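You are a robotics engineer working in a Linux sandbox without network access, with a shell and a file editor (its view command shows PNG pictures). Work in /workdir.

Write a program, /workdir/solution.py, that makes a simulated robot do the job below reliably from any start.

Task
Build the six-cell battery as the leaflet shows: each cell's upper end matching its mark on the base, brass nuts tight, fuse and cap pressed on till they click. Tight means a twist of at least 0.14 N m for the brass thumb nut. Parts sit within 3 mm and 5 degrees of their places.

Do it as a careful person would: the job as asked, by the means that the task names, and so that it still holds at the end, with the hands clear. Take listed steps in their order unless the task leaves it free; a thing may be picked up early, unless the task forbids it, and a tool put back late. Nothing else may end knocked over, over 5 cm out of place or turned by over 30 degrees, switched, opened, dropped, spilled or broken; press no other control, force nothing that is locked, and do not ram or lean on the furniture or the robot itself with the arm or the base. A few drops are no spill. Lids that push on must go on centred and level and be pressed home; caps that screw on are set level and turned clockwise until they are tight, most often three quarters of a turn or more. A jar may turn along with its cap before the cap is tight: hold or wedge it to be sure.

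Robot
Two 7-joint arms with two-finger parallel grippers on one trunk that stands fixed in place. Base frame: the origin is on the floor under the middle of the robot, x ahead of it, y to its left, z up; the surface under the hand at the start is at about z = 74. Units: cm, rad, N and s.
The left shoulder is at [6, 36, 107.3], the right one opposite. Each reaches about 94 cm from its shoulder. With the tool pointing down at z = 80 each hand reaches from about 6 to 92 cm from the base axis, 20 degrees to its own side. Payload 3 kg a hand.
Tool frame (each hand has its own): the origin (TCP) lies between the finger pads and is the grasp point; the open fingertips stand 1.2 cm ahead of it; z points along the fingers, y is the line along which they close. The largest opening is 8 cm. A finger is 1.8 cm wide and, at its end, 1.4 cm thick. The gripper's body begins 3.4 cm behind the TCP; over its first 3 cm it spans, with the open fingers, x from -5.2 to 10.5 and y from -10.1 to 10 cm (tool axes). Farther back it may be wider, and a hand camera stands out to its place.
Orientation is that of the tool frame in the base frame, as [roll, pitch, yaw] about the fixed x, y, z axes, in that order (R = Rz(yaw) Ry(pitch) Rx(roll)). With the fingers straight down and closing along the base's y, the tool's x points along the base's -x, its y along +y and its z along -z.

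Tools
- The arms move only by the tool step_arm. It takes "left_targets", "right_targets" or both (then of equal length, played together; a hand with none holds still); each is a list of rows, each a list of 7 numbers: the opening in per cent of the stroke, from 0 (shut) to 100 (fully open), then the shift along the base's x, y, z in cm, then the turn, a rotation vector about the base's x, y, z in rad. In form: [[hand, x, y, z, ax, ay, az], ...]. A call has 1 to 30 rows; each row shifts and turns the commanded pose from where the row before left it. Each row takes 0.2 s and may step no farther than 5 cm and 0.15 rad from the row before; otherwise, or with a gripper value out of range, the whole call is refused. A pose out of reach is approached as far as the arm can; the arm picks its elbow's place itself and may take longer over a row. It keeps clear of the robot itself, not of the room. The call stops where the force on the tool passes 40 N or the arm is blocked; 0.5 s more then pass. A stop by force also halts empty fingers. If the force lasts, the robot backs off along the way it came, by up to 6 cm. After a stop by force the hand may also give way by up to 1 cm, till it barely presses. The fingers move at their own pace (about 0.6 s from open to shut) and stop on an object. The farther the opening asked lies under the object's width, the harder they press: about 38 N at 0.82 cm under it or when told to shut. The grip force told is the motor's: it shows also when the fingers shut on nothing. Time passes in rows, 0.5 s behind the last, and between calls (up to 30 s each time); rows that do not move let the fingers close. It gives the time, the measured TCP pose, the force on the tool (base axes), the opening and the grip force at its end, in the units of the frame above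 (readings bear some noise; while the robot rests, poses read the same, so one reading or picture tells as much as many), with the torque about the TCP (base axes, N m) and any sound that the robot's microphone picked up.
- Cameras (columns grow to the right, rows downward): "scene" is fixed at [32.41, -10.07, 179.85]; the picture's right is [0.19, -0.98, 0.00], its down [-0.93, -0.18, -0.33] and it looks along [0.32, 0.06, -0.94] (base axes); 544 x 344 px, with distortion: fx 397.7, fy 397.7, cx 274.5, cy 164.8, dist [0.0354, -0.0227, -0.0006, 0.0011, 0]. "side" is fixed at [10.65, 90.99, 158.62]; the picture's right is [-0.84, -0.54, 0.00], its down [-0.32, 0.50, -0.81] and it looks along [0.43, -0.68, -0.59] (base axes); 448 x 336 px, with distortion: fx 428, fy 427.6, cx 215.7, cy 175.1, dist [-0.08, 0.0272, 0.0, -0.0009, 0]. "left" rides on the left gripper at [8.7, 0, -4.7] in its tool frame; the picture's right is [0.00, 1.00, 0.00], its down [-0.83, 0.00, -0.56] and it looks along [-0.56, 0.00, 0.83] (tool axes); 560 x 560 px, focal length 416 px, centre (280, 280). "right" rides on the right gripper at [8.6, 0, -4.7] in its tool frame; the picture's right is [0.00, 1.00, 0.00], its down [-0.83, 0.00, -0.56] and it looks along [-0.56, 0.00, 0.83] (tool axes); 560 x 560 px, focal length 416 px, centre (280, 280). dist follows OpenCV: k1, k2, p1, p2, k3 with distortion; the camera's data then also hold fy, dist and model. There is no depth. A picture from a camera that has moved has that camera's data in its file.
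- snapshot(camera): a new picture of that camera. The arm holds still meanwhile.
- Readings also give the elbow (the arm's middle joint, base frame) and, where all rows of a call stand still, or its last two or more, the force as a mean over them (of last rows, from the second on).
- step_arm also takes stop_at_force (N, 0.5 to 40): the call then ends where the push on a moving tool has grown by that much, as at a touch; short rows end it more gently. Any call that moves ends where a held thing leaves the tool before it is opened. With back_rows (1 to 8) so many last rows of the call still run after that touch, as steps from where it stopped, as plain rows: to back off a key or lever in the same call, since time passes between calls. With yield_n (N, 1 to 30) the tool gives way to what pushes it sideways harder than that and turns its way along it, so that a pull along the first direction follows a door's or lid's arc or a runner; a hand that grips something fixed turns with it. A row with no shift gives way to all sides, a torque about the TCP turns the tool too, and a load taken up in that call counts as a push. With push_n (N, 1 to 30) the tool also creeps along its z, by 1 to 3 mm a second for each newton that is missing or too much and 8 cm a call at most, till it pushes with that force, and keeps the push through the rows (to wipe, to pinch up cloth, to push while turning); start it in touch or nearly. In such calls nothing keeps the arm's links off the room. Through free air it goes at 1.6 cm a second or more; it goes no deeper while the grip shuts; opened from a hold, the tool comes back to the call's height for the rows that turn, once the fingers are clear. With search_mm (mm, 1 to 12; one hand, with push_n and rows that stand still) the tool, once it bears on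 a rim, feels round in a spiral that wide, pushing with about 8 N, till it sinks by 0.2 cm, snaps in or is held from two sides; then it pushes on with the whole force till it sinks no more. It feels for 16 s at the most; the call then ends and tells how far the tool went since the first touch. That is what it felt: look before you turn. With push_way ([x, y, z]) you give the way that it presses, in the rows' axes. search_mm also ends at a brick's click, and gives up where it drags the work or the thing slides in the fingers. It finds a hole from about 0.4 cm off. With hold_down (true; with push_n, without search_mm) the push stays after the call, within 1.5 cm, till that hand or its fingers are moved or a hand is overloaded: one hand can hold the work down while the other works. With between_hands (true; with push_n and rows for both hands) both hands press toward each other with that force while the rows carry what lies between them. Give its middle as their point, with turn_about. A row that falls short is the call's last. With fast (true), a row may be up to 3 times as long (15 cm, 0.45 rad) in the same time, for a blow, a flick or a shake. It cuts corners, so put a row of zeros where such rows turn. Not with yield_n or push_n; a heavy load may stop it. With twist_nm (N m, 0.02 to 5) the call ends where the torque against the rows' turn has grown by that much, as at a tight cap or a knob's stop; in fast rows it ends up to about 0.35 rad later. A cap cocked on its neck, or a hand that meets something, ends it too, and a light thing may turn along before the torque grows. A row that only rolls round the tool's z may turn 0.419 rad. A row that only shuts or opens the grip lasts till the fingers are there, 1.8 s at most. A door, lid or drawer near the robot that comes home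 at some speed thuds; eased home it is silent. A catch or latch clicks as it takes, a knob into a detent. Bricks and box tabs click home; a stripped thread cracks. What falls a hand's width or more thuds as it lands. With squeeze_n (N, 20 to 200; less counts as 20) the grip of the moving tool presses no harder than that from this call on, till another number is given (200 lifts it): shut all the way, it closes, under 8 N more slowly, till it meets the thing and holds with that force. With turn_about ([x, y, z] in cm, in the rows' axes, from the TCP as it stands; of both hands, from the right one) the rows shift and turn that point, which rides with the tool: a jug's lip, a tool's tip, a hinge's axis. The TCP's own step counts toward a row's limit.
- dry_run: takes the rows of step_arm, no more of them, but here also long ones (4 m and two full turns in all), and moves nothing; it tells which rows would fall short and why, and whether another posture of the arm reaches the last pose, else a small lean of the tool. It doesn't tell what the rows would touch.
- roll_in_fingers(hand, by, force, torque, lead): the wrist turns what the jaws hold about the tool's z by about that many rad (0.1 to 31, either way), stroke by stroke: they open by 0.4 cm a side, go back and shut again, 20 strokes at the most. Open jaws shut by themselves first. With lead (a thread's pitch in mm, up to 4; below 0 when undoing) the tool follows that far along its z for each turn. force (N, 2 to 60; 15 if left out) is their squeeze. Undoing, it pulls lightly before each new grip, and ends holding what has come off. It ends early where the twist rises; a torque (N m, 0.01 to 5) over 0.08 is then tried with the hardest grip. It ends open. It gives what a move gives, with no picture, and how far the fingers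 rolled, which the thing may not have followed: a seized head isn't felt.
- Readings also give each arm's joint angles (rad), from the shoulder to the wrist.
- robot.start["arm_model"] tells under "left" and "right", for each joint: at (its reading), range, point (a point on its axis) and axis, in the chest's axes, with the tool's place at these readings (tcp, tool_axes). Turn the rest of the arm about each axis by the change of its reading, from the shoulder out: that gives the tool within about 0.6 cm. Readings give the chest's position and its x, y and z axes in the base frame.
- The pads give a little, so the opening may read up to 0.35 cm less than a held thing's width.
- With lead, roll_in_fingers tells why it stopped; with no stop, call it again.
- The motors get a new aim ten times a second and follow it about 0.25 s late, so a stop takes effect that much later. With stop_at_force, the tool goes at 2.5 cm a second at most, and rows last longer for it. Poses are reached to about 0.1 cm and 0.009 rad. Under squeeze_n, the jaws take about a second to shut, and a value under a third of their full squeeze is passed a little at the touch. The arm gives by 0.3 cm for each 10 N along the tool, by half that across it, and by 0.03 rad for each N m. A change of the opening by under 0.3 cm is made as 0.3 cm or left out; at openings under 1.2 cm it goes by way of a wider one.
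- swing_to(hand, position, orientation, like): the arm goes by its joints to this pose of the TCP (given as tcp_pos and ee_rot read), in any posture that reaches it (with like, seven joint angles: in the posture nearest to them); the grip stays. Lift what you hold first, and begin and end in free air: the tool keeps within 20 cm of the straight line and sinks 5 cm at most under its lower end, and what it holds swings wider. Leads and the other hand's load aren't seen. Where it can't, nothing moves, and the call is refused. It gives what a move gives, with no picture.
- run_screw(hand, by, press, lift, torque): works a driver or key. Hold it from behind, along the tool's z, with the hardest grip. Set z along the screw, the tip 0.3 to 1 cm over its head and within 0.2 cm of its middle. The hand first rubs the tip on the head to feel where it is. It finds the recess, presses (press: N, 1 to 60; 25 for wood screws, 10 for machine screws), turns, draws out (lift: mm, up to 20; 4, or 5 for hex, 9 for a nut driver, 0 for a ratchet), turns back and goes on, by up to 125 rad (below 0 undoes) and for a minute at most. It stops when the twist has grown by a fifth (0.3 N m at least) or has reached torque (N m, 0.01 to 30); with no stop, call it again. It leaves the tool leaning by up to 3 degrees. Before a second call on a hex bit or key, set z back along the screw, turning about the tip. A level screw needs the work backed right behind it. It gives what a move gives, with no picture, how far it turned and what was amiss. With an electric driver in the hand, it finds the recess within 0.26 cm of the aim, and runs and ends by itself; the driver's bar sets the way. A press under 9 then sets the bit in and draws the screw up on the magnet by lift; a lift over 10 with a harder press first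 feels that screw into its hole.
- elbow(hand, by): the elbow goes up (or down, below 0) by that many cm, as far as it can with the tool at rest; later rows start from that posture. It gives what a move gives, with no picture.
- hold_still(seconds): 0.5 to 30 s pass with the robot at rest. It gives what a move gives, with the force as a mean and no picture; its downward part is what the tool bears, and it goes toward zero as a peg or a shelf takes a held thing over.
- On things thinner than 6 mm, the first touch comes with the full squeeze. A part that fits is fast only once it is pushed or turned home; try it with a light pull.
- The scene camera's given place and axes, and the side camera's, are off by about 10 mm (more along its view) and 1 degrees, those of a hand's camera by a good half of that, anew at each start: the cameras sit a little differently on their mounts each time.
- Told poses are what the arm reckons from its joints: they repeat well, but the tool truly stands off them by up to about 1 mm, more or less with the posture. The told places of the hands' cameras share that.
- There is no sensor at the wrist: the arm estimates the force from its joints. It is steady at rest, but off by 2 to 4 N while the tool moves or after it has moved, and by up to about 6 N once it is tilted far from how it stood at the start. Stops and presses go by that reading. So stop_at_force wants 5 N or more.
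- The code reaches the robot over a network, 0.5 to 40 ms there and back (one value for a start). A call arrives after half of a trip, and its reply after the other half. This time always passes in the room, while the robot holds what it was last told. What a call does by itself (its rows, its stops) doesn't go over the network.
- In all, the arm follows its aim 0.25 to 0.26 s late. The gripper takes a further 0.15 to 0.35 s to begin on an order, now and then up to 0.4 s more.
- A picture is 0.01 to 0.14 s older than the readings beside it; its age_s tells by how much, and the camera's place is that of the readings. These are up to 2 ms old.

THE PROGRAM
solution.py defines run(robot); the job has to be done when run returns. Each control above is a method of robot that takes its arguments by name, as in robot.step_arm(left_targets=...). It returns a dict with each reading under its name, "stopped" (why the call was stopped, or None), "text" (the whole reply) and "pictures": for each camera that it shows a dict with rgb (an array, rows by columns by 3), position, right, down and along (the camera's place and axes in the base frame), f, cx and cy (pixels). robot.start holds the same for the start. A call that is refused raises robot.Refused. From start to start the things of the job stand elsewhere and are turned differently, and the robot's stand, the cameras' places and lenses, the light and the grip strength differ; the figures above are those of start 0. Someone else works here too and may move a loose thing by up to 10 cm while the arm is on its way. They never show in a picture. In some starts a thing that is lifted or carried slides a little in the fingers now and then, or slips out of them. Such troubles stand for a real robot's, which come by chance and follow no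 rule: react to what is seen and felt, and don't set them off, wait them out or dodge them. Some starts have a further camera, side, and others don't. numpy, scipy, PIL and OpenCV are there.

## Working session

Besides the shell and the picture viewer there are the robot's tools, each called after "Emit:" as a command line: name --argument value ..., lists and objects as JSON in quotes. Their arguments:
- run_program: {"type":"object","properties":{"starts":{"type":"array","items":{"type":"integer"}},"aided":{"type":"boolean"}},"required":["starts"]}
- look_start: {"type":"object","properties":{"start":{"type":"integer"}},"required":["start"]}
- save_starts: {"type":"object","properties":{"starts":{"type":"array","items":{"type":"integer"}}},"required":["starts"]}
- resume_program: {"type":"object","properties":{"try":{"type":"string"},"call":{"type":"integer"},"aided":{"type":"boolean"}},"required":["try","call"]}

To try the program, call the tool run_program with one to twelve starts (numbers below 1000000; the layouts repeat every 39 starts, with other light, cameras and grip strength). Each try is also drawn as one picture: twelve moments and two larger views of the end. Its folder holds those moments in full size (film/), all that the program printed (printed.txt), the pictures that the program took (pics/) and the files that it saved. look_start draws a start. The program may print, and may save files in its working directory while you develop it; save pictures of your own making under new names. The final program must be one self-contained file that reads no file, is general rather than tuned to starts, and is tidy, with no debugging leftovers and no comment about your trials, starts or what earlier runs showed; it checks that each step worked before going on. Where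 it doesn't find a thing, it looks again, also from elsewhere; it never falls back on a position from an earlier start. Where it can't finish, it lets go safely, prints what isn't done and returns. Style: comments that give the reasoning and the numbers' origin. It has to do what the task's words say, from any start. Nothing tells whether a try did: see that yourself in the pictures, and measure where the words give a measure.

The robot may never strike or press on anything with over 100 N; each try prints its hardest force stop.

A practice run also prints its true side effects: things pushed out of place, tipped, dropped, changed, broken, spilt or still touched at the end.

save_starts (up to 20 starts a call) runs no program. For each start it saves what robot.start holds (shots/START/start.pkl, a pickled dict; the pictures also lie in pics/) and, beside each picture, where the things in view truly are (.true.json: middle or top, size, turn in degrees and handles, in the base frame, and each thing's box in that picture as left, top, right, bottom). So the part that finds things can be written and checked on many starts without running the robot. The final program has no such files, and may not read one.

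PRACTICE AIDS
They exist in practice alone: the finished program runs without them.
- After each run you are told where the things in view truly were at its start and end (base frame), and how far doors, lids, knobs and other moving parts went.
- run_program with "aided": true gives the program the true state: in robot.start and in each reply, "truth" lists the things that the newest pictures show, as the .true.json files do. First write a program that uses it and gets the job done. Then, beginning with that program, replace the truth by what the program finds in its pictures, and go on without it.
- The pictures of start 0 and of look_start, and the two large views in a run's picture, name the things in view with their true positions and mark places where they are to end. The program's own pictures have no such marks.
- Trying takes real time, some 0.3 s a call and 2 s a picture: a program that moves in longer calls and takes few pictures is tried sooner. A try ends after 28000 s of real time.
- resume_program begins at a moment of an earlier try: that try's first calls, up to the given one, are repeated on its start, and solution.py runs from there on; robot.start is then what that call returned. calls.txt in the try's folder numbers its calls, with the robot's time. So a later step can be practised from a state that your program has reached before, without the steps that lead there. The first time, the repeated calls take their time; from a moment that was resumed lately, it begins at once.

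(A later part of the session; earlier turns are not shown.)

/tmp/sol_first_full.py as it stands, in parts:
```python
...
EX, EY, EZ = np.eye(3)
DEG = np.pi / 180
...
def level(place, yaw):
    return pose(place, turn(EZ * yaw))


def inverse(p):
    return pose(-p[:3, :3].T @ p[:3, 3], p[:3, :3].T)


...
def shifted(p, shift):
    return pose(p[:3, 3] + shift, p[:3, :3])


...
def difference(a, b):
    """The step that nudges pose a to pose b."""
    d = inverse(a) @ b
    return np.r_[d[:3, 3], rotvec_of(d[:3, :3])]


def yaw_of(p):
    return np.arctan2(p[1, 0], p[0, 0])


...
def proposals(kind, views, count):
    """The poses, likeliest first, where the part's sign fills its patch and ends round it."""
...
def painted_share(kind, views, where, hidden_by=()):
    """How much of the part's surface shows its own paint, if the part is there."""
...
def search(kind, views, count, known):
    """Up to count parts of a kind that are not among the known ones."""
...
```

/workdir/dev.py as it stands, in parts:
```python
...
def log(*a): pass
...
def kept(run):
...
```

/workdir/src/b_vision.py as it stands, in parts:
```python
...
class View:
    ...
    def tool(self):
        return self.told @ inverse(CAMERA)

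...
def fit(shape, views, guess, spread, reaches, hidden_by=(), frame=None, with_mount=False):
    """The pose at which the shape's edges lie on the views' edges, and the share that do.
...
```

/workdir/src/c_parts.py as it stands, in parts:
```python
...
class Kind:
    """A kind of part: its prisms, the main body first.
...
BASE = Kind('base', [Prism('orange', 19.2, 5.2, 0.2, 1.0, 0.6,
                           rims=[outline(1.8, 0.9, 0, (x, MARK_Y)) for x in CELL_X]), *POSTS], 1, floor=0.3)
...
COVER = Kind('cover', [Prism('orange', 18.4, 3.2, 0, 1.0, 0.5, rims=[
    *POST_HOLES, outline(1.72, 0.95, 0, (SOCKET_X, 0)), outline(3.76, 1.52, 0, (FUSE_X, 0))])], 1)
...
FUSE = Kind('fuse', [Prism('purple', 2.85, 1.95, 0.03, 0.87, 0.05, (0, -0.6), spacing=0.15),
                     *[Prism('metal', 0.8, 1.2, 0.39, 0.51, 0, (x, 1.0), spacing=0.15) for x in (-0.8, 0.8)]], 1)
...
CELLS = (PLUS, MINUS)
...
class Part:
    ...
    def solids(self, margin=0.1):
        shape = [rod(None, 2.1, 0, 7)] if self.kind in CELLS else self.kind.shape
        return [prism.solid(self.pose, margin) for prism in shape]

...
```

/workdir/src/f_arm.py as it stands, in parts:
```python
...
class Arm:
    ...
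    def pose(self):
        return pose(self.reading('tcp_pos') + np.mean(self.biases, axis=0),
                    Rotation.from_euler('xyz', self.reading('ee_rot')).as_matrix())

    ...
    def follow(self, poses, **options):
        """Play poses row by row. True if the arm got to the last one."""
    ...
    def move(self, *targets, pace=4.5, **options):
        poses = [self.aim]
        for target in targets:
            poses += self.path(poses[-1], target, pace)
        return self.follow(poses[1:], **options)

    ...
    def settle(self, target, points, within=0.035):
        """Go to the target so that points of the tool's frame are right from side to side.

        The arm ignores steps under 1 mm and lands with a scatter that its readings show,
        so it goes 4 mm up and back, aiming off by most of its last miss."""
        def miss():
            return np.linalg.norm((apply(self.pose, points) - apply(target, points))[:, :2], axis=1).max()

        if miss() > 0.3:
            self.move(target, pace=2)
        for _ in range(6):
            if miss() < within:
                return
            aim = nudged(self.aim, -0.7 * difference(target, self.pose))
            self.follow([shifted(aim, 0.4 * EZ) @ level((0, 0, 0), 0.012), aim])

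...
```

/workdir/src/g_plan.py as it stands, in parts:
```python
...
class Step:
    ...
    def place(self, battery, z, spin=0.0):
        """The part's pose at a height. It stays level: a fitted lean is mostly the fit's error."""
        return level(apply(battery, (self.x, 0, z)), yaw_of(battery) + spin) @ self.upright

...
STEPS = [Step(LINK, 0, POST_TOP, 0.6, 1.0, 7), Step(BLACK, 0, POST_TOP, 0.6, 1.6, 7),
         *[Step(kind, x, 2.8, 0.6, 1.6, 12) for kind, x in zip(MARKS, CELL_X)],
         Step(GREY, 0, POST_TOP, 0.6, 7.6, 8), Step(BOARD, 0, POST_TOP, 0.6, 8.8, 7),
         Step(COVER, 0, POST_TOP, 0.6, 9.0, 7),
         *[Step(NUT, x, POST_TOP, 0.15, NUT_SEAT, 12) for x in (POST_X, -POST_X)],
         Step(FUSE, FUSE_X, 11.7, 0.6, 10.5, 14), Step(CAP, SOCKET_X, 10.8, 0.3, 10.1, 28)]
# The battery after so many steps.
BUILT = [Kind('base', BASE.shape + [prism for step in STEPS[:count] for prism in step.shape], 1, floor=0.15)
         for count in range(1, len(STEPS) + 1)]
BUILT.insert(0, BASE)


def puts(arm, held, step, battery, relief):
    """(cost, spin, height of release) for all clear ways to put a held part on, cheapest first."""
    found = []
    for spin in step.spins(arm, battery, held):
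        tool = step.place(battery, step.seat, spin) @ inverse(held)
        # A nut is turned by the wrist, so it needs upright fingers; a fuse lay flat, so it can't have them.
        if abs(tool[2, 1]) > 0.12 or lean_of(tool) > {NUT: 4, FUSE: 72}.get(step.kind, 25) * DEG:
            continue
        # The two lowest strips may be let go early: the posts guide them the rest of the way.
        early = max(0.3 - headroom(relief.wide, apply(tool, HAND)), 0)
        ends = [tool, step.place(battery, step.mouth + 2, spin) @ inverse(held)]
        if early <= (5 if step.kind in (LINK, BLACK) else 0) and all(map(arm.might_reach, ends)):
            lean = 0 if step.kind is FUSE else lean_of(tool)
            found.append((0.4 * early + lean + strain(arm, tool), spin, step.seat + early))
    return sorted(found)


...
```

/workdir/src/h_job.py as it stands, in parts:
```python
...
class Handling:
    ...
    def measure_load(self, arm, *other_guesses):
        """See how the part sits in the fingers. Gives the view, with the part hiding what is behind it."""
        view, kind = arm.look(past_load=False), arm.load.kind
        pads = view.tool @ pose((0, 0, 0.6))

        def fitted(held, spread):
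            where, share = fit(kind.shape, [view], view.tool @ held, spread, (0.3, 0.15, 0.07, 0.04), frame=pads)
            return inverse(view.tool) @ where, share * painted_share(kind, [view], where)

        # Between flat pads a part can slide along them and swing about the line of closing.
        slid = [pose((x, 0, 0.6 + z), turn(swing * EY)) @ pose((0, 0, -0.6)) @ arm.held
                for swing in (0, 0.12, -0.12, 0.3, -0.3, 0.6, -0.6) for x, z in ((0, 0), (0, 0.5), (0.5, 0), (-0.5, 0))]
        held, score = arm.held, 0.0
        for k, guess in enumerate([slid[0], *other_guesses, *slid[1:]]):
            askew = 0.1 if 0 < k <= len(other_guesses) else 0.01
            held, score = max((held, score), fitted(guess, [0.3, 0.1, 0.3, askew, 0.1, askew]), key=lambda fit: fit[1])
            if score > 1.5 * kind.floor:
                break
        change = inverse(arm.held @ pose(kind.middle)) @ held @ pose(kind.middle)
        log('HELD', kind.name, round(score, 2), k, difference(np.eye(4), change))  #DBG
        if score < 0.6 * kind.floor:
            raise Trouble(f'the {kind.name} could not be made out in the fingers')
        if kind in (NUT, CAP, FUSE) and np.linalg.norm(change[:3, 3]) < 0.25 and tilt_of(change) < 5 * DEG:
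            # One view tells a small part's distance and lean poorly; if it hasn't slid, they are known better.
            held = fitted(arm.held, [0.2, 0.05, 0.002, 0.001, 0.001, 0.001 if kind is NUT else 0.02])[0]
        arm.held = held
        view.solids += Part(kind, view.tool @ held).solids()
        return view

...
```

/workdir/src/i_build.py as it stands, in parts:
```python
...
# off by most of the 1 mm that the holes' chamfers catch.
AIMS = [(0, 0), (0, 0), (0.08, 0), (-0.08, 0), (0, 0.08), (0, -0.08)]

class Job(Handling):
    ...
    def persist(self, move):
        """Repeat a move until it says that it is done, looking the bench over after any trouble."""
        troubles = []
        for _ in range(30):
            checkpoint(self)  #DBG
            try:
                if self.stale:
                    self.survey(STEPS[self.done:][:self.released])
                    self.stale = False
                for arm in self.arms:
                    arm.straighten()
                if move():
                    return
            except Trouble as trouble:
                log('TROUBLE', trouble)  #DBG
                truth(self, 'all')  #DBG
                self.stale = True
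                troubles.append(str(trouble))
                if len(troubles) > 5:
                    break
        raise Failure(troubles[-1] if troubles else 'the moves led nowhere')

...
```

View /workdir/tmp/m.png

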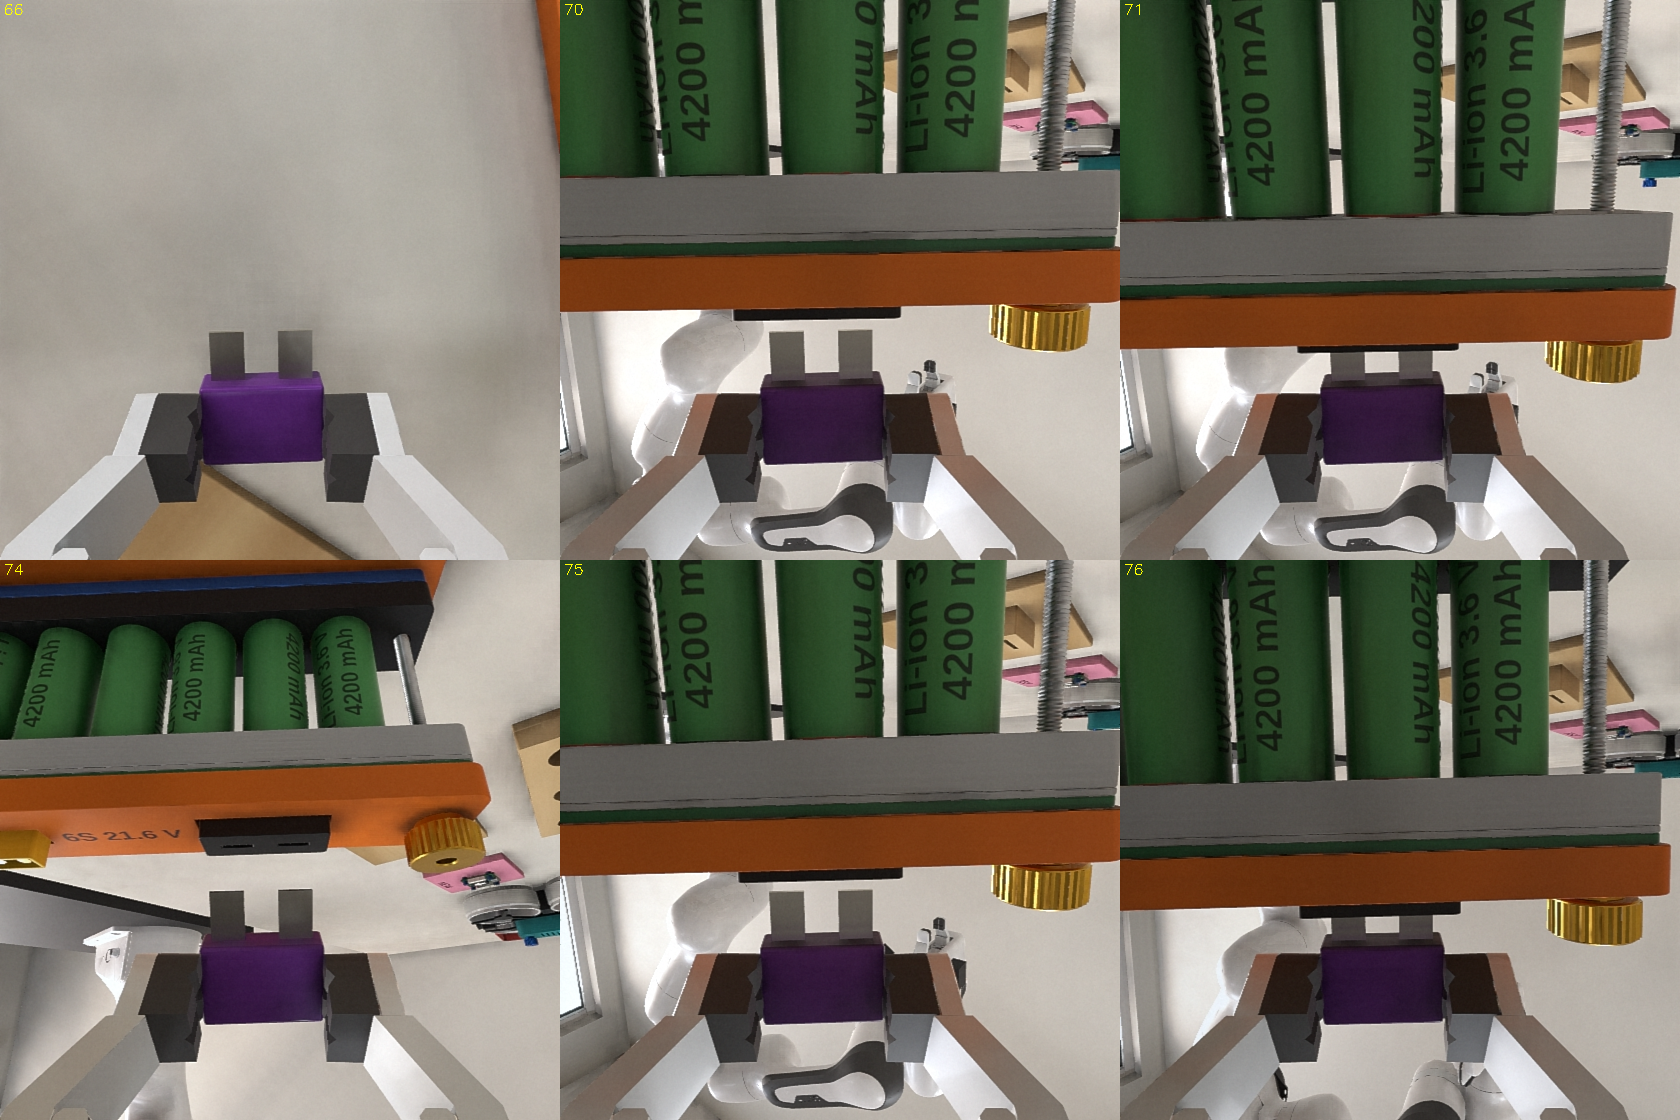

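```bash
cd /workdir && python3 - <<'EOF'
p='src/g_plan.py'; s=open(p).read()
s=s.replace('''            continue
        # The two lowest strips''','''            continue
        # Only with the camera on top are the fuse's blades and its slots both seen edge on.
        if step.kind is FUSE and tool[2, 0] < 0:
            continue
        # The two lowest strips''')
s=s.replace('''BUILT = [Kind('base', BASE.shape + [prism for step in STEPS[:count] for prism in step.shape], 1, floor=0.15)
         for count in range(1, len(STEPS) + 1)]
BUILT.insert(0, BASE)
''','''BUILT = [BASE]
for next_step in STEPS:
    # From above, it is the cover that gives the battery away, once that is on.
    BUILT.append(Kind('base', BUILT[-1].shape + next_step.shape, 1, floor=0.15,
                      sign=len(BUILT[-1].shape) if next_step.kind is COVER else BUILT[-1].sign))
''')
open(p,'w').write(s)
p='src/f_arm.py'; s=open(p).read()
s=s.replace('''        if miss() > 0.3:
            self.move(target, pace=2)''','''        if miss() > 0.3 or np.linalg.norm(difference(target, self.pose)[3:]) > 0.03:
            self.move(target, pace=2)''')
s=s.replace("self.follow([shifted(aim, 0.4 * EZ) @ level((0, 0, 0), 0.012), aim])","self.move(shifted(aim, 0.4 * EZ) @ level((0, 0, 0), 0.012), aim)")
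open(p,'w').write(s)
p='src/h_job.py'; s=open(p).read()
s=s.replace('''        pads = view.tool @ pose((0, 0, 0.6))

        def fitted(held, spread):
            where, share = fit(kind.shape, [view], view.tool @ held, spread, (0.3, 0.15, 0.07, 0.04), frame=pads)
            return inverse(view.tool) @ where, share * painted_share(kind, [view], where)
''','''        pads = view.tool @ pose((0, 0, 0.6))
        # A cell or the fuse may be partly in its hole.
        hidden_by = self.bench.battery.solids(-0.06) if kind in (*CELLS, FUSE) else ()

        def fitted(held, spread):
            where, share = fit(kind.shape, [view], view.tool @ held, spread, (0.3, 0.15, 0.07, 0.04), hidden_by, pads)
            return inverse(view.tool) @ where, share * painted_share(kind, [view], where, hidden_by)
''')
s=s.replace('''            held, score = max((held, score), fitted(guess, [0.3, 0.1, 0.3, askew, 0.1, askew]), key=lambda fit: fit[1])
            if score > 1.5 * kind.floor:
                break
''','''            found, merit = fitted(guess, [0.3, 0.1, 0.3, askew, 0.1, askew])
            # A small box looks much the same after a swing, so a swing has to earn its place.
            merit *= 1 - 0.6 * min(np.linalg.norm(difference(arm.held, found)[3:]), 0.6) * (k > len(other_guesses))
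            held, score = max((held, score), (found, merit), key=lambda fit: fit[1])
            if score > 1.4 * kind.floor:
                break
''')
open(p,'w').write(s)
p='src/i_build.py'; s=open(p).read()
s=s.replace("AIMS = [(0, 0), (0, 0), (0.08, 0), (-0.08, 0), (0, 0.08), (0, -0.08)]","AIMS = [(0, 0), (0, 0), (0, 0.08), (0, -0.08), (0.08, 0), (-0.08, 0), (0, 0.16), (0, -0.16)]")
s=s.replace("            except Trouble as trouble:","            except (Trouble, self.rig.robot.Refused) as trouble:")
open(p,'w').write(s)
EOF
cat > tbuilt.py <<'EOF'
from dev import *
import time
for run,done in (('034',13),('031',13)):
    V=kept(run)
    L=open(sorted(glob.glob(f'runs/{run}*'))[0]+'/log.txt').read().splitlines()
    last=None
    for l in L:
        w=l.split()
        if len(w)>2 and w[1]=='picture': last=int(w[2])
        if len(w)>1 and w[1]=='SURVEYED':
            vs=V[last-17:last+1]
            for sign in (0,BUILT[done].sign):
                K=copy.copy(BUILT[done]); K.sign=sign
                t=time.time()
                pr=[(np.round(g[:3,3],1),round(yaw_of(g)/DEG),round(float(c),2)) for g,c in proposals(K,vs,3)]
                f=search(K,vs,1,[])
                print(run,last,sign,pr,[(p.pose[:3,3],round(yaw_of(p.pose)/DEG,1),round(p.score,2)) for p in f],round(time.time()-t,1))
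EOF
python3 tbuilt.py
```

```text
034 57 0 [(array([87. , -6.9, 75.4]), 89, 0.37), (array([ 86.7, -12.9,  75.4]), 89, 0.31), (array([57.9,  3.6, 74.6]), 144, 0.29)] [(array([57.893,  3.818, 74.353]), np.float64(-36.1), np.float64(0.48))] 5.2
034 57 33 [(array([57.6,  3.9, 74.6]), 142, 0.65), (array([62.4,  0.6, 74. ]), 146, 0.45), (array([52.8,  7.5, 74.6]), 142, 0.44)] [(array([57.893,  3.818, 74.353]), np.float64(-36.1), np.float64(0.48))] 4.7
034 119 0 [(array([ 87.6, -10.8,  75.4]), 93, 0.41), (array([57.6,  3.9, 74. ]), 140, 0.31), (array([87.9, -4.8, 75.4]), 89, 0.29)] [(array([57.861,  3.795, 74.205]), np.float64(-39.5), np.float64(0.43))] 7.1
034 119 33 [(array([57.6,  3.9, 74. ]), 142, 0.66), (array([53.1,  7.5, 74. ]), 142, 0.45), (array([62.1,  0.3, 74. ]), 142, 0.43)] [(array([57.861,  3.795, 74.205]), np.float64(-39.5), np.float64(0.43))] 6.4
031 40 0 [(array([ 87.3, -12.3,  75.4]), 89, 0.32), (array([57.9,  3.9, 74. ]), 144, 0.28), (array([88.5, -6.3, 75.4]), 81, 0.24)] [(array([58.06 ,  3.809, 73.967]), np.float64(-35.3), np.float64(0.38))] 6.9
031 40 33 [(array([57.9,  3.9, 74. ]), 146, 0.78), (array([53.1,  7.2, 74. ]), 146, 0.53), (array([62.7,  0.6, 74. ]), 146, 0.48)] [(array([58.06 ,  3.809, 73.967]), np.float64(-35.3), np.float64(0.38))] 6.5
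031 87 0 [(array([ 87. , -11.1,  75.4]), 89, 0.37), (array([57.9,  3.6, 74. ]), 140, 0.33), (array([87. , -4.8, 75.4]), 89, 0.28)] [(array([57.983,  3.814, 74.345]), np.float64(-40.6), np.float64(0.5))] 5.4
031 87 33 [(array([57.9,  3.9, 74. ]), 142, 0.6), (array([62.4,  0. , 74. ]), 142, 0.41), (array([53.4,  7.5, 74. ]), 142, 0.4)] [(array([57.983,  3.814, 74.345]), np.float64(-40.6), np.float64(0.5))] 5.2
031 112 0 [(array([ 87.6, -11.1,  75.4]), 93, 0.43), (array([87.9, -5.1, 75.4]), 89, 0.3), (array([57.9,  3.6, 74. ]), 140, 0.3)] [(array([57.849,  3.778, 74.18 ]), np.float64(-41.9), np.float64(0.46))] 7.4
031 112 33 [(array([57.6,  3.9, 74. ]), 138, 0.68), (array([53.4,  7.8, 74. ]), 138, 0.44), (array([61.8,  0. , 74. ]), 138, 0.44)] [(array([57.849,  3.778, 74.18 ]), np.float64(-41.9), np.float64(0.46))] 7.0
```

Emit:
run_program --starts '[55,56,57,58,59,60,61,62]' --aided true

```text
start 55: the program ran to its end; ended at 1016 s after 950 calls; force stops 0; side effects: none; picture: runs/035_start55/film.png
truly, at the start (base frame, cm): battery base middle [63.7, 4.0, 79.4], turned -86.0 degrees; link strip middle [57.1, 29.1, 75.7], turned 76.0 degrees; black cell holder middle [66.7, 27.9, 76.0], turned -90.0 degrees; grey cell holder middle [41.7, 25.5, 75.3], turned 155.0 degrees; contact board middle [71.6, 29.0, 76.4], turned -95.0 degrees; battery cover middle [46.3, 1.6, 74.5], turned -38.0 degrees; lithium cell middle [71.0, 0.1, 77.5], turned 121.0 degrees; lithium cell middle [66.4, -18.6, 78.1], turned -87.0 degrees; lithium cell middle [31.8, -12.4, 77.5], turned -147.0 degrees; lithium cell middle [71.3, -13.1, 78.1], turned -87.0 degrees; lithium cell middle [78.7, -11.3, 77.5], turned -145.0 degrees; lithium cell middle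 [66.6, -23.8, 78.1], turned -87.0 degrees; brass thumb nut middle [57.5, 0.3, 74.6], turned 54.0 degrees; brass thumb nut middle [44.0, -8.1, 74.6], turned 90.0 degrees; purple fuse middle [35.6, -20.0, 74.4], turned -102.0 degrees; red socket cap middle [42.0, -14.6, 74.8], turned -27.0 degrees
truly, at the end (base frame, cm): battery base middle [63.6, 4.1, 79.4], turned -87.0 degrees; link strip middle [63.6, 4.0, 75.3], turned 93.0 degrees; black cell holder middle [63.7, 4.0, 76.2], turned -87.0 degrees; grey cell holder middle [63.6, 4.0, 82.2], turned 93.0 degrees; contact board middle [63.6, 4.0, 83.8], turned -87.0 degrees; battery cover middle [63.6, 4.0, 83.5], turned -87.0 degrees; lithium cell middle [63.3, 10.0, 79.1], turned 139.0 degrees; lithium cell middle [63.5, 7.6, 79.1], turned -54.0 degrees; lithium cell middle [63.9, 0.4, 79.1], turned -124.0 degrees; lithium cell middle [64.0, -1.9, 79.1], turned -54.0 degrees; lithium cell middle [63.6, 5.2, 79.1], turned -111.0 degrees; lithium cell middle [63.7, 2.9, 79.1], turned -54.0 degrees; brass thumb nut middle [63.1, 12.2, 85.0], turned -172.0 degrees; brass thumb nut middle [64.1, -4.1, 85.0], turned -51.0 degrees; purple fuse middle [63.8, 0.9, 84.9], turned 93.0 degrees; red socket cap middle [63.4, 8.0, 84.9], turned 94.0 degrees
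The battery is built.

start 56: the program ran to its end; ended at 1334 s after 1283 calls; force stops 0; side effects: none; picture: runs/035_start56/film.png
truly, at the start (base frame, cm): battery base middle [71.4, 16.2, 79.4], turned 89.0 degrees; link strip middle [53.2, 38.8, 74.3], turned 84.0 degrees; black cell holder middle [80.2, 37.2, 76.0], turned -90.0 degrees; grey cell holder middle [46.7, 22.7, 74.6], turned -19.0 degrees; contact board middle [86.2, 37.2, 76.4], turned -90.0 degrees; battery cover middle [74.2, 37.2, 75.9], turned -90.0 degrees; lithium cell middle [85.4, 21.7, 77.5], turned -129.0 degrees; lithium cell middle [82.0, -6.9, 78.1], turned -93.0 degrees; lithium cell middle [63.9, 19.0, 77.5], turned -4.0 degrees; lithium cell middle [87.4, -1.9, 78.1], turned -93.0 degrees; lithium cell middle [83.9, -20.8, 77.5], turned -65.0 degrees; lithium cell middle [81.7, -12.1, 78.1], turned -93.0 degrees; brass thumb nut middle [80.0, 17.8, 74.6], turned -82.0 degrees; brass thumb nut middle [53.3, 8.8, 74.6], turned 63.0 degrees; purple fuse middle [45.3, -3.0, 74.4], turned 105.0 degrees; red socket cap middle [58.3, 13.0, 74.8], turned -143.0 degrees
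truly, at the end (base frame, cm): battery base middle [56.1, -8.0, 79.4], turned 89.0 degrees; link strip middle [56.2, -8.0, 75.3], turned 89.0 degrees; black cell holder middle [56.1, -8.0, 76.2], turned -91.0 degrees; grey cell holder middle [56.2, -8.1, 82.2], turned -91.0 degrees; contact board middle [56.2, -8.1, 83.8], turned 89.0 degrees; battery cover middle [56.2, -8.0, 83.5], turned 89.0 degrees; lithium cell middle [56.2, -4.5, 79.1], turned 168.0 degrees; lithium cell middle [56.2, -6.9, 79.1], turned -153.0 degrees; lithium cell middle [56.0, -14.0, 79.1], turned -35.0 degrees; lithium cell middle [56.3, -2.1, 79.1], turned -34.0 degrees; lithium cell middle [56.1, -9.3, 79.1], turned -35.0 degrees; lithium cell middle [56.0, -11.7, 79.1], turned -61.0 degrees; brass thumb nut middle [56.0, -16.2, 85.0], turned 98.0 degrees; brass thumb nut middle [56.3, 0.2, 85.0], turned -93.0 degrees; purple fuse middle [60.6, -7.7, 74.9], turned -84.0 degrees; red socket cap middle [58.3, 13.0, 74.8], turned -143.0 degrees
Stopped because there is no way to take the fuse. Not done: fuse, cap.

start 57: the program ran to its end; ended at 773 s after 665 calls; force stops 0; side effects: none; picture: runs/035_start57/film.png
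truly, at the start (base frame, cm): battery base middle [61.1, -3.3, 79.4], turned -29.0 degrees; link strip middle [63.3, 22.3, 75.7], turned -89.0 degrees; black cell holder middle [75.3, 22.5, 76.0], turned -89.0 degrees; grey cell holder middle [46.8, 14.2, 74.9], turned 164.0 degrees; contact board middle [81.7, 9.2, 75.9], turned 93.0 degrees; battery cover middle [69.3, 22.4, 75.9], turned -89.0 degrees; lithium cell middle [76.5, 5.9, 77.5], turned -109.0 degrees; lithium cell middle [74.7, -22.7, 78.1], turned -95.0 degrees; lithium cell middle [80.8, -2.9, 77.5], turned -31.0 degrees; lithium cell middle [80.3, -18.0, 78.1], turned -95.0 degrees; lithium cell middle [76.6, -34.6, 77.5], turned 61.0 degrees; lithium cell middle [74.2, -27.9, 78.1], turned -95.0 degrees; brass thumb nut middle [75.6, -6.1, 74.6], turned 138.0 degrees; brass thumb nut middle [63.5, -28.1, 74.7], turned -120.0 degrees; purple fuse middle [49.6, -13.9, 74.4], turned 119.0 degrees; red socket cap middle [55.3, 6.9, 74.8], turned 116.0 degrees
truly, at the end (base frame, cm): battery base middle [61.1, -3.2, 79.4], turned -29.0 degrees; link strip middle [61.1, -3.3, 75.3], turned -29.0 degrees; black cell holder middle [61.0, -3.3, 76.2], turned -29.0 degrees; grey cell holder middle [46.8, 14.2, 74.9], turned 164.0 degrees; contact board middle [81.7, 9.2, 75.9], turned 93.0 degrees; battery cover middle [69.3, 22.4, 75.9], turned -89.0 degrees; lithium cell middle [55.7, -0.4, 79.1], turned -63.0 degrees; lithium cell middle [62.1, -3.9, 79.1], turned -4.0 degrees; lithium cell middle [60.0, -2.7, 79.1], turned 91.0 degrees; lithium cell middle [57.9, -1.5, 79.1], turned -5.0 degrees; lithium cell middle [70.5, -37.4, 75.0], turned 67.0 degrees; lithium cell middle [74.2, -27.9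, 78.1], turned -95.0 degrees; brass thumb nut middle [75.6, -6.1, 74.6], turned 138.0 degrees; brass thumb nut middle [63.5, -28.1, 74.7], turned -120.0 degrees; purple fuse middle [49.6, -13.9, 74.4], turned 119.0 degrees; red socket cap middle [55.3, 6.9, 74.8], turned 116.0 degrees
Stopped because the plus cell was not found. Not done: plus cell, minus cell, grey holder, contact board, cover, nut, nut, fuse, cap, tightening the nuts.

start 58: the program ran to its end; ended at 1104 s after 1056 calls; force stops 0; side effects: none; picture: runs/035_start58/film.png
truly, at the start (base frame, cm): battery base middle [53.7, -0.5, 79.4], turned -22.0 degrees; link strip middle [58.9, 21.2, 75.7], turned -86.0 degrees; black cell holder middle [70.8, 22.0, 76.0], turned -86.0 degrees; grey cell holder middle [52.9, 20.8, 76.0], turned -86.0 degrees; contact board middle [43.2, 21.5, 75.0], turned 86.0 degrees; battery cover middle [64.9, 21.6, 75.9], turned -86.0 degrees; lithium cell middle [79.2, -22.0, 77.5], turned -28.0 degrees; lithium cell middle [67.9, -20.5, 78.1], turned -90.0 degrees; lithium cell middle [69.5, -5.0, 77.5], turned -83.0 degrees; lithium cell middle [73.1, -15.3, 78.1], turned -90.0 degrees; lithium cell middle [47.5, -33.2, 77.5], turned 34.0 degrees; lithium cell middle [67.9, -25.7, 78.1], turned -90.0 degrees; brass thumb nut middle [75.2, 1.8, 74.6], turned 114.0 degrees; brass thumb nut middle [39.1, -19.3, 74.6], turned 28.0 degrees; purple fuse middle [67.9, 1.4, 74.4], turned 179.0 degrees; red socket cap middle [67.7, -31.5, 74.8], turned -131.0 degrees
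truly, at the end (base frame, cm): battery base middle [53.7, -0.2, 79.4], turned -24.0 degrees; link strip middle [53.7, -0.1, 75.3], turned -24.0 degrees; black cell holder middle [53.7, -0.2, 76.2], turned -24.0 degrees; grey cell holder middle [53.7, -0.2, 82.2], turned -23.0 degrees; contact board middle [53.7, -0.2, 83.8], turned -24.0 degrees; battery cover middle [53.7, -0.2, 83.5], turned -24.0 degrees; lithium cell middle [52.6, 0.3, 79.1], turned 68.0 degrees; lithium cell middle [59.2, -2.6, 79.1], turned 6.0 degrees; lithium cell middle [48.2, 2.2, 79.1], turned -47.0 degrees; lithium cell middle [50.3, 1.3, 79.1], turned 7.0 degrees; lithium cell middle [57.0, -1.6, 79.1], turned 145.0 degrees; lithium cell middle [54.8, -0.7, 79.1], turned 7.0 degrees; brass thumb nut middle [46.2, 3.1, 85.0], turned -91.0 degrees; brass thumb nut middle [61.2, -3.5, 85.0], turned -96.0 degrees; purple fuse middle [58.6, 3.5, 75.4], turned -176.0 degrees; red socket cap middle [67.7, -31.5, 74.8], turned -131.0 degrees
Stopped because the fuse was not found. Not done: fuse, cap.

start 59: the program ran to its end; ended at 1007 s after 948 calls; force stops 0; side effects: none; picture: runs/035_start59/film.png
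truly, at the start (base frame, cm): battery base middle [68.5, 4.8, 79.4], turned -94.0 degrees; link strip middle [55.9, 26.1, 75.0], turned 43.0 degrees; black cell holder middle [68.8, 31.5, 75.9], turned 83.0 degrees; grey cell holder middle [52.7, 14.1, 74.6], turned -20.0 degrees; contact board middle [87.5, 27.3, 76.4], turned -86.0 degrees; battery cover middle [75.5, 26.5, 75.9], turned -86.0 degrees; lithium cell middle [54.1, 6.1, 77.5], turned -121.0 degrees; lithium cell middle [81.4, -14.0, 78.1], turned -89.0 degrees; lithium cell middle [58.6, -4.4, 77.5], turned -169.0 degrees; lithium cell middle [86.4, -8.7, 78.1], turned -89.0 degrees; lithium cell middle [82.1, -28.2, 77.5], turned -108.0 degrees; lithium cell middle [81.5, -19.2, 78.1], turned -89.0 degrees; brass thumb nut middle [81.2, 9.9, 74.6], turned 15.0 degrees; brass thumb nut middle [75.1, -19.4, 74.6], turned -9.0 degrees; purple fuse middle [54.5, -26.0, 74.4], turned 21.0 degrees; red socket cap middle [62.1, 7.3, 74.8], turned 169.0 degrees
truly, at the end (base frame, cm): battery base middle [68.5, 4.9, 79.4], turned -94.0 degrees; link strip middle [68.4, 4.9, 75.3], turned 86.0 degrees; black cell holder middle [68.5, 4.9, 76.2], turned -94.0 degrees; grey cell holder middle [68.5, 4.9, 82.2], turned -94.0 degrees; contact board middle [68.5, 4.9, 83.8], turned -94.0 degrees; battery cover middle [68.4, 4.9, 83.5], turned -94.0 degrees; lithium cell middle [69.0, 10.9, 79.1], turned -141.0 degrees; lithium cell middle [68.5, 3.7, 79.1], turned -63.0 degrees; lithium cell middle [68.6, 6.1, 79.1], turned -144.0 degrees; lithium cell middle [68.1, -1.1, 79.1], turned 177.0 degrees; lithium cell middle [68.3, 1.3, 79.1], turned -67.0 degrees; lithium cell middle [68.8, 8.5, 79.1],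 turned -63.0 degrees; brass thumb nut middle [69.1, 13.1, 85.0], turned -140.0 degrees; brass thumb nut middle [67.8, -3.3, 85.0], turned -124.0 degrees; purple fuse middle [73.2, 1.7, 74.4], turned -165.0 degrees; red socket cap middle [62.1, 7.3, 74.8], turned 169.0 degrees
Stopped because there is no way to take the fuse. Not done: fuse, cap.

start 60: the program ran to its end; ended at 919 s after 932 calls; force stops 0; side effects: none; picture: runs/035_start60/film.png
truly, at the start (base frame, cm): battery base middle [69.1, 3.5, 79.4], turned -28.0 degrees; link strip middle [58.2, 22.2, 75.7], turned -90.0 degrees; black cell holder middle [70.2, 22.2, 76.0], turned -90.0 degrees; grey cell holder middle [48.7, 8.3, 74.9], turned 89.0 degrees; contact board middle [76.2, 22.2, 76.4], turned -90.0 degrees; battery cover middle [64.2, 22.2, 75.9], turned -90.0 degrees; lithium cell middle [77.7, -12.7, 77.5], turned -135.0 degrees; lithium cell middle [66.5, -18.1, 78.1], turned -89.0 degrees; lithium cell middle [57.3, -7.8, 77.5], turned -153.0 degrees; lithium cell middle [71.5, -12.7, 78.1], turned -89.0 degrees; lithium cell middle [39.0, -5.7, 77.5], turned 74.0 degrees; lithium cell middle [66.6, -23.3, 78.1], turned -89.0 degrees; brass thumb nut middle [50.9, -3.8, 74.6], turned -106.0 degrees; brass thumb nut middle [42.8, 4.5, 74.6], turned -160.0 degrees; purple fuse middle [44.3, -9.1, 74.4], turned -122.0 degrees; red socket cap middle [66.1, -31.9, 74.8], turned -150.0 degrees
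truly, at the end (base frame, cm): battery base middle [63.9, 1.9, 79.4], turned -28.0 degrees; link strip middle [63.9, 1.9, 75.3], turned -28.0 degrees; black cell holder middle [63.9, 2.0, 76.2], turned -28.0 degrees; grey cell holder middle [63.9, 1.9, 82.2], turned 152.0 degrees; contact board middle [63.9, 1.9, 83.8], turned -28.0 degrees; battery cover middle [63.9, 1.9, 83.5], turned -28.0 degrees; lithium cell middle [67.1, 0.2, 79.1], turned -14.0 degrees; lithium cell middle [60.7, 3.7, 79.1], turned 4.0 degrees; lithium cell middle [62.9, 2.5, 79.1], turned -92.0 degrees; lithium cell middle [65.0, 1.4, 79.1], turned 3.0 degrees; lithium cell middle [58.6, 4.8, 79.1], turned 137.0 degrees; lithium cell middle [69.3, -0.9, 79.1], turned 2.0 degrees; brass thumb nut middle [56.7, 5.8, 85.1], turned -48.0 degrees; brass thumb nut middle [71.1, -2.0, 85.0], turned 48.0 degrees; purple fuse middle [66.8, 0.4, 84.9], turned 152.0 degrees; red socket cap middle [60.4, 3.8, 84.9], turned 152.0 degrees
The battery is built.

start 61: the program ran to its end; ended at 773 s after 672 calls; force stops 0; side effects: none; picture: runs/035_start61/film.png
truly, at the start (base frame, cm): battery base middle [64.5, 4.9, 79.4], turned -172.0 degrees; link strip middle [56.2, 25.8, 75.7], turned -95.0 degrees; black cell holder middle [70.3, 27.0, 76.0], turned -92.0 degrees; grey cell holder middle [37.8, 18.0, 74.6], turned -31.0 degrees; contact board middle [78.0, 31.5, 76.3], turned -93.0 degrees; battery cover middle [64.3, 27.2, 75.9], turned -92.0 degrees; lithium cell middle [70.7, -28.7, 77.5], turned -180.0 degrees; lithium cell middle [68.6, -14.8, 78.1], turned -88.0 degrees; lithium cell middle [81.3, -18.9, 77.5], turned -143.0 degrees; lithium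 cell middle [73.6, -9.4, 78.1], turned -88.0 degrees; lithium cell middle [77.5, 10.8, 77.5], turned -1.0 degrees; lithium cell middle [68.7, -20.0, 78.1], turned -88.0 degrees; brass thumb nut middle [64.8, -2.4, 74.6], turned 64.0 degrees; brass thumb nut middle [48.7, 5.5, 74.6], turned 94.0 degrees; purple fuse middle [42.5, -22.7, 74.4], turned 5.0 degrees; red socket cap middle [50.0, 11.7, 74.8], turned -110.0 degrees
truly, at the end (base frame, cm): battery base middle [60.1, 4.0, 79.4], turned -142.0 degrees; link strip middle [60.1, 3.9, 75.3], turned -142.0 degrees; black cell holder middle [60.1, 4.0, 76.2], turned -142.0 degrees; grey cell holder middle [37.8, 18.0, 74.6], turned -31.0 degrees; contact board middle [78.0, 31.5, 76.3], turned -93.0 degrees; battery cover middle [64.3, 27.2, 75.9], turned -92.0 degrees; lithium cell middle [78.8, -33.3, 75.1], turned -120.0 degrees; lithium cell middle [59.2, 3.3, 79.1], turned -110.0 degrees; lithium cell middle [61.1, 4.7, 79.1], turned -165.0 degrees; lithium cell middle [63.0, 6.2, 79.1], turned -110.0 degrees; lithium cell middle [64.8, 7.6, 79.1], turned -112.0 degrees; lithium cell middle [68.7, -20.0, 78.1], turned -88.0 degrees; brass thumb nut middle [64.8, -2.4, 74.6], turned 64.0 degrees; brass thumb nut middle [48.7, 5.5, 74.6], turned 94.0 degrees; purple fuse middle [42.5, -22.7, 74.4], turned 5.0 degrees; red socket cap middle [50.0, 11.7, 74.8], turned -110.0 degrees
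Stopped because the plus cell was not found. Not done: plus cell, minus cell, grey holder, contact board, cover, nut, nut, fuse, cap, tightening the nuts.

start 62: the program ran to its end; ended at 858 s after 909 calls; force stops 0; side effects: none; picture: runs/035_start62/film.png
truly, at the start (base frame, cm): battery base middle [52.7, 11.5, 79.4], turned 164.0 degrees; link strip middle [58.2, 32.2, 75.7], turned -90.0 degrees; black cell holder middle [70.2, 32.2, 76.0], turned -90.0 degrees; grey cell holder middle [51.6, 38.6, 76.0], turned 91.0 degrees; contact board middle [76.2, 32.2, 76.4], turned -90.0 degrees; battery cover middle [64.2, 32.2, 75.9], turned -90.0 degrees; lithium cell middle [44.4, -9.6, 77.5], turned 53.0 degrees; lithium cell middle [66.7, -6.5, 78.1], turned -88.0 degrees; lithium cell middle [66.7, 17.0, 77.5], turned -85.0 degrees; lithium cell middle [71.8, -1.1, 78.1], turned -88.0 degrees; lithium cell middle [75.5, 17.6, 77.5], turned -108.0 degrees; lithium cell middle [66.9, -11.7, 78.1], turned -88.0 degrees; brass thumb nut middle [79.4, -21.4, 74.6], turned 29.0 degrees; brass thumb nut middle [74.4, 8.9, 74.6], turned -145.0 degrees; purple fuse middle [49.6, -15.1, 74.9], turned -27.0 degrees; red socket cap middle [53.2, -20.4, 74.8], turned -172.0 degrees
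truly, at the end (base frame, cm): battery base middle [53.0, 11.8, 79.4], turned 168.0 degrees; link strip middle [53.0, 11.8, 75.3], turned -12.0 degrees; black cell holder middle [53.0, 11.8, 76.2], turned -12.0 degrees; grey cell holder middle [53.0, 11.8, 82.2], turned 168.0 degrees; contact board middle [53.0, 11.8, 83.8], turned 168.0 degrees; battery cover middle [53.0, 11.8, 83.5], turned 168.0 degrees; lithium cell middle [59.0, 10.6, 79.1], turned 132.0 degrees; lithium cell middle [51.9, 12.0, 79.1], turned -24.0 degrees; lithium cell middle [54.3, 11.6, 79.1], turned -22.0 degrees; lithium cell middle [56.6, 11.1, 79.1], turned -24.0 degrees; lithium cell middle [49.6, 12.6, 79.1], turned -75.0 degrees; lithium cell middle [47.2, 13.1, 79.1], turned 20.0 degrees; brass thumb nut middle [61.0, 10.1, 85.1], turned -140.0 degrees; brass thumb nut middle [45.0, 13.5, 85.0], turned 24.0 degrees; purple fuse middle [49.9, 12.4, 84.9], turned 168.0 degrees; red socket cap middle [56.9, 10.9, 84.9], turned 166.0 degrees
The battery is built.
```

```bash
cd /workdir; awk 'NR%4==0' tmp/mon.txt | head -20; for s in 55 56 57 58 59 60 61 62; do echo "== $s $(tail -1 runs/035_start$s/log.txt | cut -c1-7)"; grep -E "TROUBLE| IN .*" runs/035_start$s/log.txt | grep -v "+'" | awk '{if($2=="TROUBLE")print; else printf "%s ", $3} END{print ""}' | cut -c1-250; done
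```

```text
18:54:18 1187 2.66 0.88 0.34 12/166 6155 1
18:56:18 1184 9.22 4.45 1.74 3/167 6193 1
18:58:19 1270 3.83 4.18 1.99 4/168 6230 1
19:00:19 1321 3.09 3.83 2.13 5/168 6266 0
19:02:19 1317 2.25 3.28 2.14 2/169 6305 1
19:04:19 1345 3.18 3.32 2.29 1/170 6342 1
19:06:19 1107 1.39 2.66 2.18 2/160 6396 1
19:08:19 996 1.01 2.07 2.02 2/154 6443 1
19:10:20 503 0.43 1.54 1.83 3/133 6515 1
19:12:20 498 0.65 1.26 1.69 1/132 6551 1
== 55  970.1 
9.69 9.62 1.76 1.69 1.6 1.77  321.4 TROUBLE the plus cell was not found
 366.2 TROUBLE the plus cell was not found
1.7 1.78 9.6 9.6 9.61 10.51 10.29 11.36 11.55 10.77 10.84 10.65 10.91 10.86 10.91 10.94 10.93 10.19 
== 56 1154.6 
 215.8 TROUBLE the link strip is no longer where it was
 264.2 TROUBLE the link strip slipped out of the fingers
9.67 9.65 1.67 1.74 1.72 1.74 1.44 1.51 9.66 9.63 9.58 10.53 10.58 11.72 11.2 11.19 11.14 11.2 11.28 11.2 11.24 11.22 11.0  980.0 TROUBLE the fuse did not stay in its place
1016.6 TROUBLE the fingers did not get hold of the fuse
1049.0 TROUBLE there is no way to take the fuse
1084.6 TROUBLE there is no way to take the fuse
1114.9 TROUBLE there is no way to take the fuse
1150.8 TROUBLE there is no way to take the fuse

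== 57  669.8 
 148.0 TROUBLE the link strip slipped out of the fingers
9.65 9.6 1.35 1.67  325.8 TROUBLE the plus cell slipped out of the fingers
1.62 1.67  448.3 TROUBLE the plus cell was not found
 493.9 TROUBLE the plus cell was not found
 543.2 TROUBLE the plus cell was not found
 587.9 TROUBLE the plus cell was not found
 633.0 TROUBLE the plus cell was not found
 666.7 TROUBLE the plus cell was not found

== 58  967.7 
9.61 9.63 1.86 1.73 1.55 1.39 0.97 1.52 9.63 9.67 9.65 10.57 10.51 11.29 11.31 11.17 11.03  692.1 TROUBLE the fuse did not stay in its place
11.5 11.11 11.04  828.7 TROUBLE the fuse did not stay in its place
 864.9 TROUBLE the fuse was not found
 899.8 TROUBLE the fuse was not found
 931.6 TROUBLE the fuse was not found
 964.5 TROUBLE the fuse was not found

== 59  823.7 
9.56 9.68 1.56 1.64 1.69 1.65 1.63 1.54 9.63 9.68 9.7 10.48 10.4 10.95  599.4 TROUBLE the fuse did not stay in its place
10.93  691.6 TROUBLE the fuse did not stay in its place
 723.6 TROUBLE the fuse was not found
 754.7 TROUBLE there is no way to take the fuse
 784.7 TROUBLE there is no way to take the fuse
 820.1 TROUBLE there is no way to take the fuse

== 60  909.2 
9.7 9.6 1.72 1.74 1.7 1.68 1.63 1.67 9.66 9.62 9.68 10.5 10.43 11.26 11.22 11.22 11.2 11.12 11.25 11.25 11.17 10.28 10.13 
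== 61  663.3 
9.62 9.7  268.7 TROUBLE the plus cell slipped out of the fingers
1.66 1.75 1.65 2.68 1.65  445.2 TROUBLE the plus cell was not found
 488.9 TROUBLE the plus cell was not found
 533.2 TROUBLE the plus cell was not found
 579.1 TROUBLE the plus cell was not found
 624.6 TROUBLE the plus cell was not found
 659.9 TROUBLE the plus cell was not found

== 62  878.3 
9.61 9.66 1.78 1.71 1.58 1.76 1.58 1.67 9.71 9.61 9.69 10.51 10.77 10.73 10.41 11.32 11.35 11.63 11.38 11.42 11.32 11.82 10.79 10.95 10.24 
```

```bash
cd /workdir && cat ls_ lg; for s in 57 61; do echo == $s; ./ls_ 035_start$s 330 | grep -B14 -A6 -m1 "TROUBLE the.*cell" | grep -v STATE; done
```

```text
#!/bin/bash
/workdir/lg $1 | grep -vE "^ *[0-9.]+     ('|picture|\+|swing)" | cut -c1-${2:-170}
#!/bin/bash
d=$(ls -d /workdir/runs/${1:-*}* | sort | tail -1)
sed -E "s/ \| stops so far: [0-9]+, the hardest at [0-9]+ N//; s/step_arm \{//; s/_targets//; s/np.float64//g" $d/log.txt
== 57
 310.6 AT [-3.456 -0.244  3.277 -3.752  0.278  3.278]
 314.1 HELD minus cell 0.48 0 [ 0.079  0.116  0.042  0.039 -0.024  0.001]
 314.1 IN 1.67 False
 318.8 LOCATE 2 0.61 0.51 [61.136 -3.321 74.074] [ 0.004 -0.043 -0.061 -0.011  0.007 -0.002]
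 318.9 SEEN minus cell 0.41 [-3.904  0.     1.667 -3.304  0.     1.667]
 319.3 TRUTH base[61.1, -3.3, 79.4]y-29t0 black cell holder[61.1, -3.3, 76.2]y-29t0 grey cell holder[46.8, 14.2, 74.9]y164t2 cell[55.7, -0.4, 79.1]y-63t0 cell[74.7, -22.7, 78.1]y-95t180 cell[80.8, -2.9, 77.5]y-31t0 cell[57.9, -1.5, 79.1]y-5t180 cell[76.6, -34.6, 77.5]y61t0 cell[74.2, -27.9, 78.1]y-95t180
 320.0 PICK 0.1 right plus cell
 322.5 INSPECT plus cell 0.38 [ 76.701 -34.588  73.934] 0 [ 0.047  0.142 -0.133  0.001 -0.002 -0.   ]
 323.2 PICK 0.11 right plus cell
 324.3 TAKE right plus cell 0.36 cost 0.0 lean 0 True [ 0.036  0.012 -0.    -0.    -0.    -0.   ]
 325.2 GRIP 2.06 2.1
 325.8 TROUBLE the plus cell slipped out of the fingers
 326.3 TRUTH base[61.1, -3.3, 79.4]y-29t0 link strip[61.1, -3.3, 75.3]y-29t0 black cell holder[61.1, -3.3, 76.2]y-29t0 grey cell holder[46.8, 14.2, 74.9]y164t2 contact board[81.7, 9.2, 75.9]y93t5 cover[69.3, 22.4, 75.9]y-89t0 cell[55.7, -0.4, 79.1]y-63t0 cell[74.7, -22.7, 78.1]y-95t180 cell[80.8, -2.9, 77.5]y-31t0 cell[57.9, -1.
 345.9 SURVEYED
 372.8 FOUND base[61.1 -3.3 74.6]t0s0.50 plus [81.  -2.9 77.4]t0s0.56 minus[ 74.7 -22.8  78.2]t0s0.37 minus[ 74.3 -28.   78. ]t0s0.36 grey [46.9 14.2 74.8]t2s0.57 conta[81.7  9.3 75. ]t5s0.65 cover[69.3 22.4 75.9]t0s0.96 nut[75.7 -6.1 74.7]t3s0.69 nut[ 63.5 -28.2  75. ]t9s0.65 cap[55.4  6.9 74.8]t0s0.85 fuse[ 50.1 -13.6  74.5]t1
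 376.2 PICK 0.94 right plus cell
 378.6 INSPECT plus cell 0.45 [80.969 -2.89  74.046] 0 [-0.061 -0.026  0.12   0.002 -0.001  0.   ]
== 61
 257.0 LOCATE 2 0.58 0.56 [60.106  4.006 73.933] [-0.012 -0.041 -0.153 -0.017 -0.004 -0.001]
 257.0 SEEN black holder 0.84 [-8.188 -0.007  1.693  8.212  0.025  1.591]
 257.6 TRUTH base[60.0, 4.0, 79.4]y-142t0 black cell holder[60.0, 3.9, 76.2]y-142t0 grey cell holder[37.8, 18.0, 74.6]y-31t0
 258.8 PICK 0.04 right plus cell
 263.7 INSPECT plus cell 0.5 [ 70.658 -28.62   73.897] 0 [ 0.012  0.    -0.083 -0.003 -0.    -0.   ]
 264.8 PICK 0.04 right plus cell
 266.2 TAKE right plus cell 0.48 cost 0.0 lean 0 True [ 0.004  0.031  0.    -0.     0.    -0.   ]
 267.2 GRIP 2.06 2.1
 268.1 HELD plus cell 0.42 0 [-0.087 -0.023  0.084  0.009  0.005  0.   ]
 268.2 PUT right plus cell (0, 0) ((2.3561875409504185), 1.6)
 268.7 TROUBLE the plus cell slipped out of the fingers
 269.0 TRUTH base[60.0, 4.0, 79.4]y-142t0 link strip[60.0, 3.9, 75.3]y-142t0 black cell holder[60.0, 3.9, 76.2]y-142t0 grey cell holder[37.8, 18.0, 74.6]y-31t0 contact board[78.0, 31.5, 76.3]y-93t4 cover[64.3, 27.2, 75.9]y-92t0 cell[78.7, -33.3, 75.2]y-119t91 cell[68.6, -14.8, 78.1]y-88t180 cell[81.3, -18.9, 77.5]y-143t0 cell[73
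 288.2 SURVEYED
 313.5 FOUND base[60.   4.  74.6]t0s0.49 plus [ 81.2 -18.8  77.5]t0s0.57 plus [77.5 10.8 77.7]t0s0.44 minus[73.6 -9.3 78.1]t0s0.36 minus[ 68.7 -19.9  78.1]t0s0.36 minus[ 68.5 -14.7  78.1]t0s0.31 grey [37.9 18.  74.6]t0s0.85 conta[78.1 31.6 75.4]t4s0.63 cover[64.4 27.2 75.9]t0s0.93 nut[48.7  5.6 74.6]t2s0.72 nut[64.8 -2.3 74.8]t4
 316.6 PICK 0.11 right plus cell
 319.2 INSPECT plus cell 0.54 [ 81.325 -18.842  73.943] 0 [ 0.091  0.003 -0.085 -0.002 -0.001 -0.   ]
```

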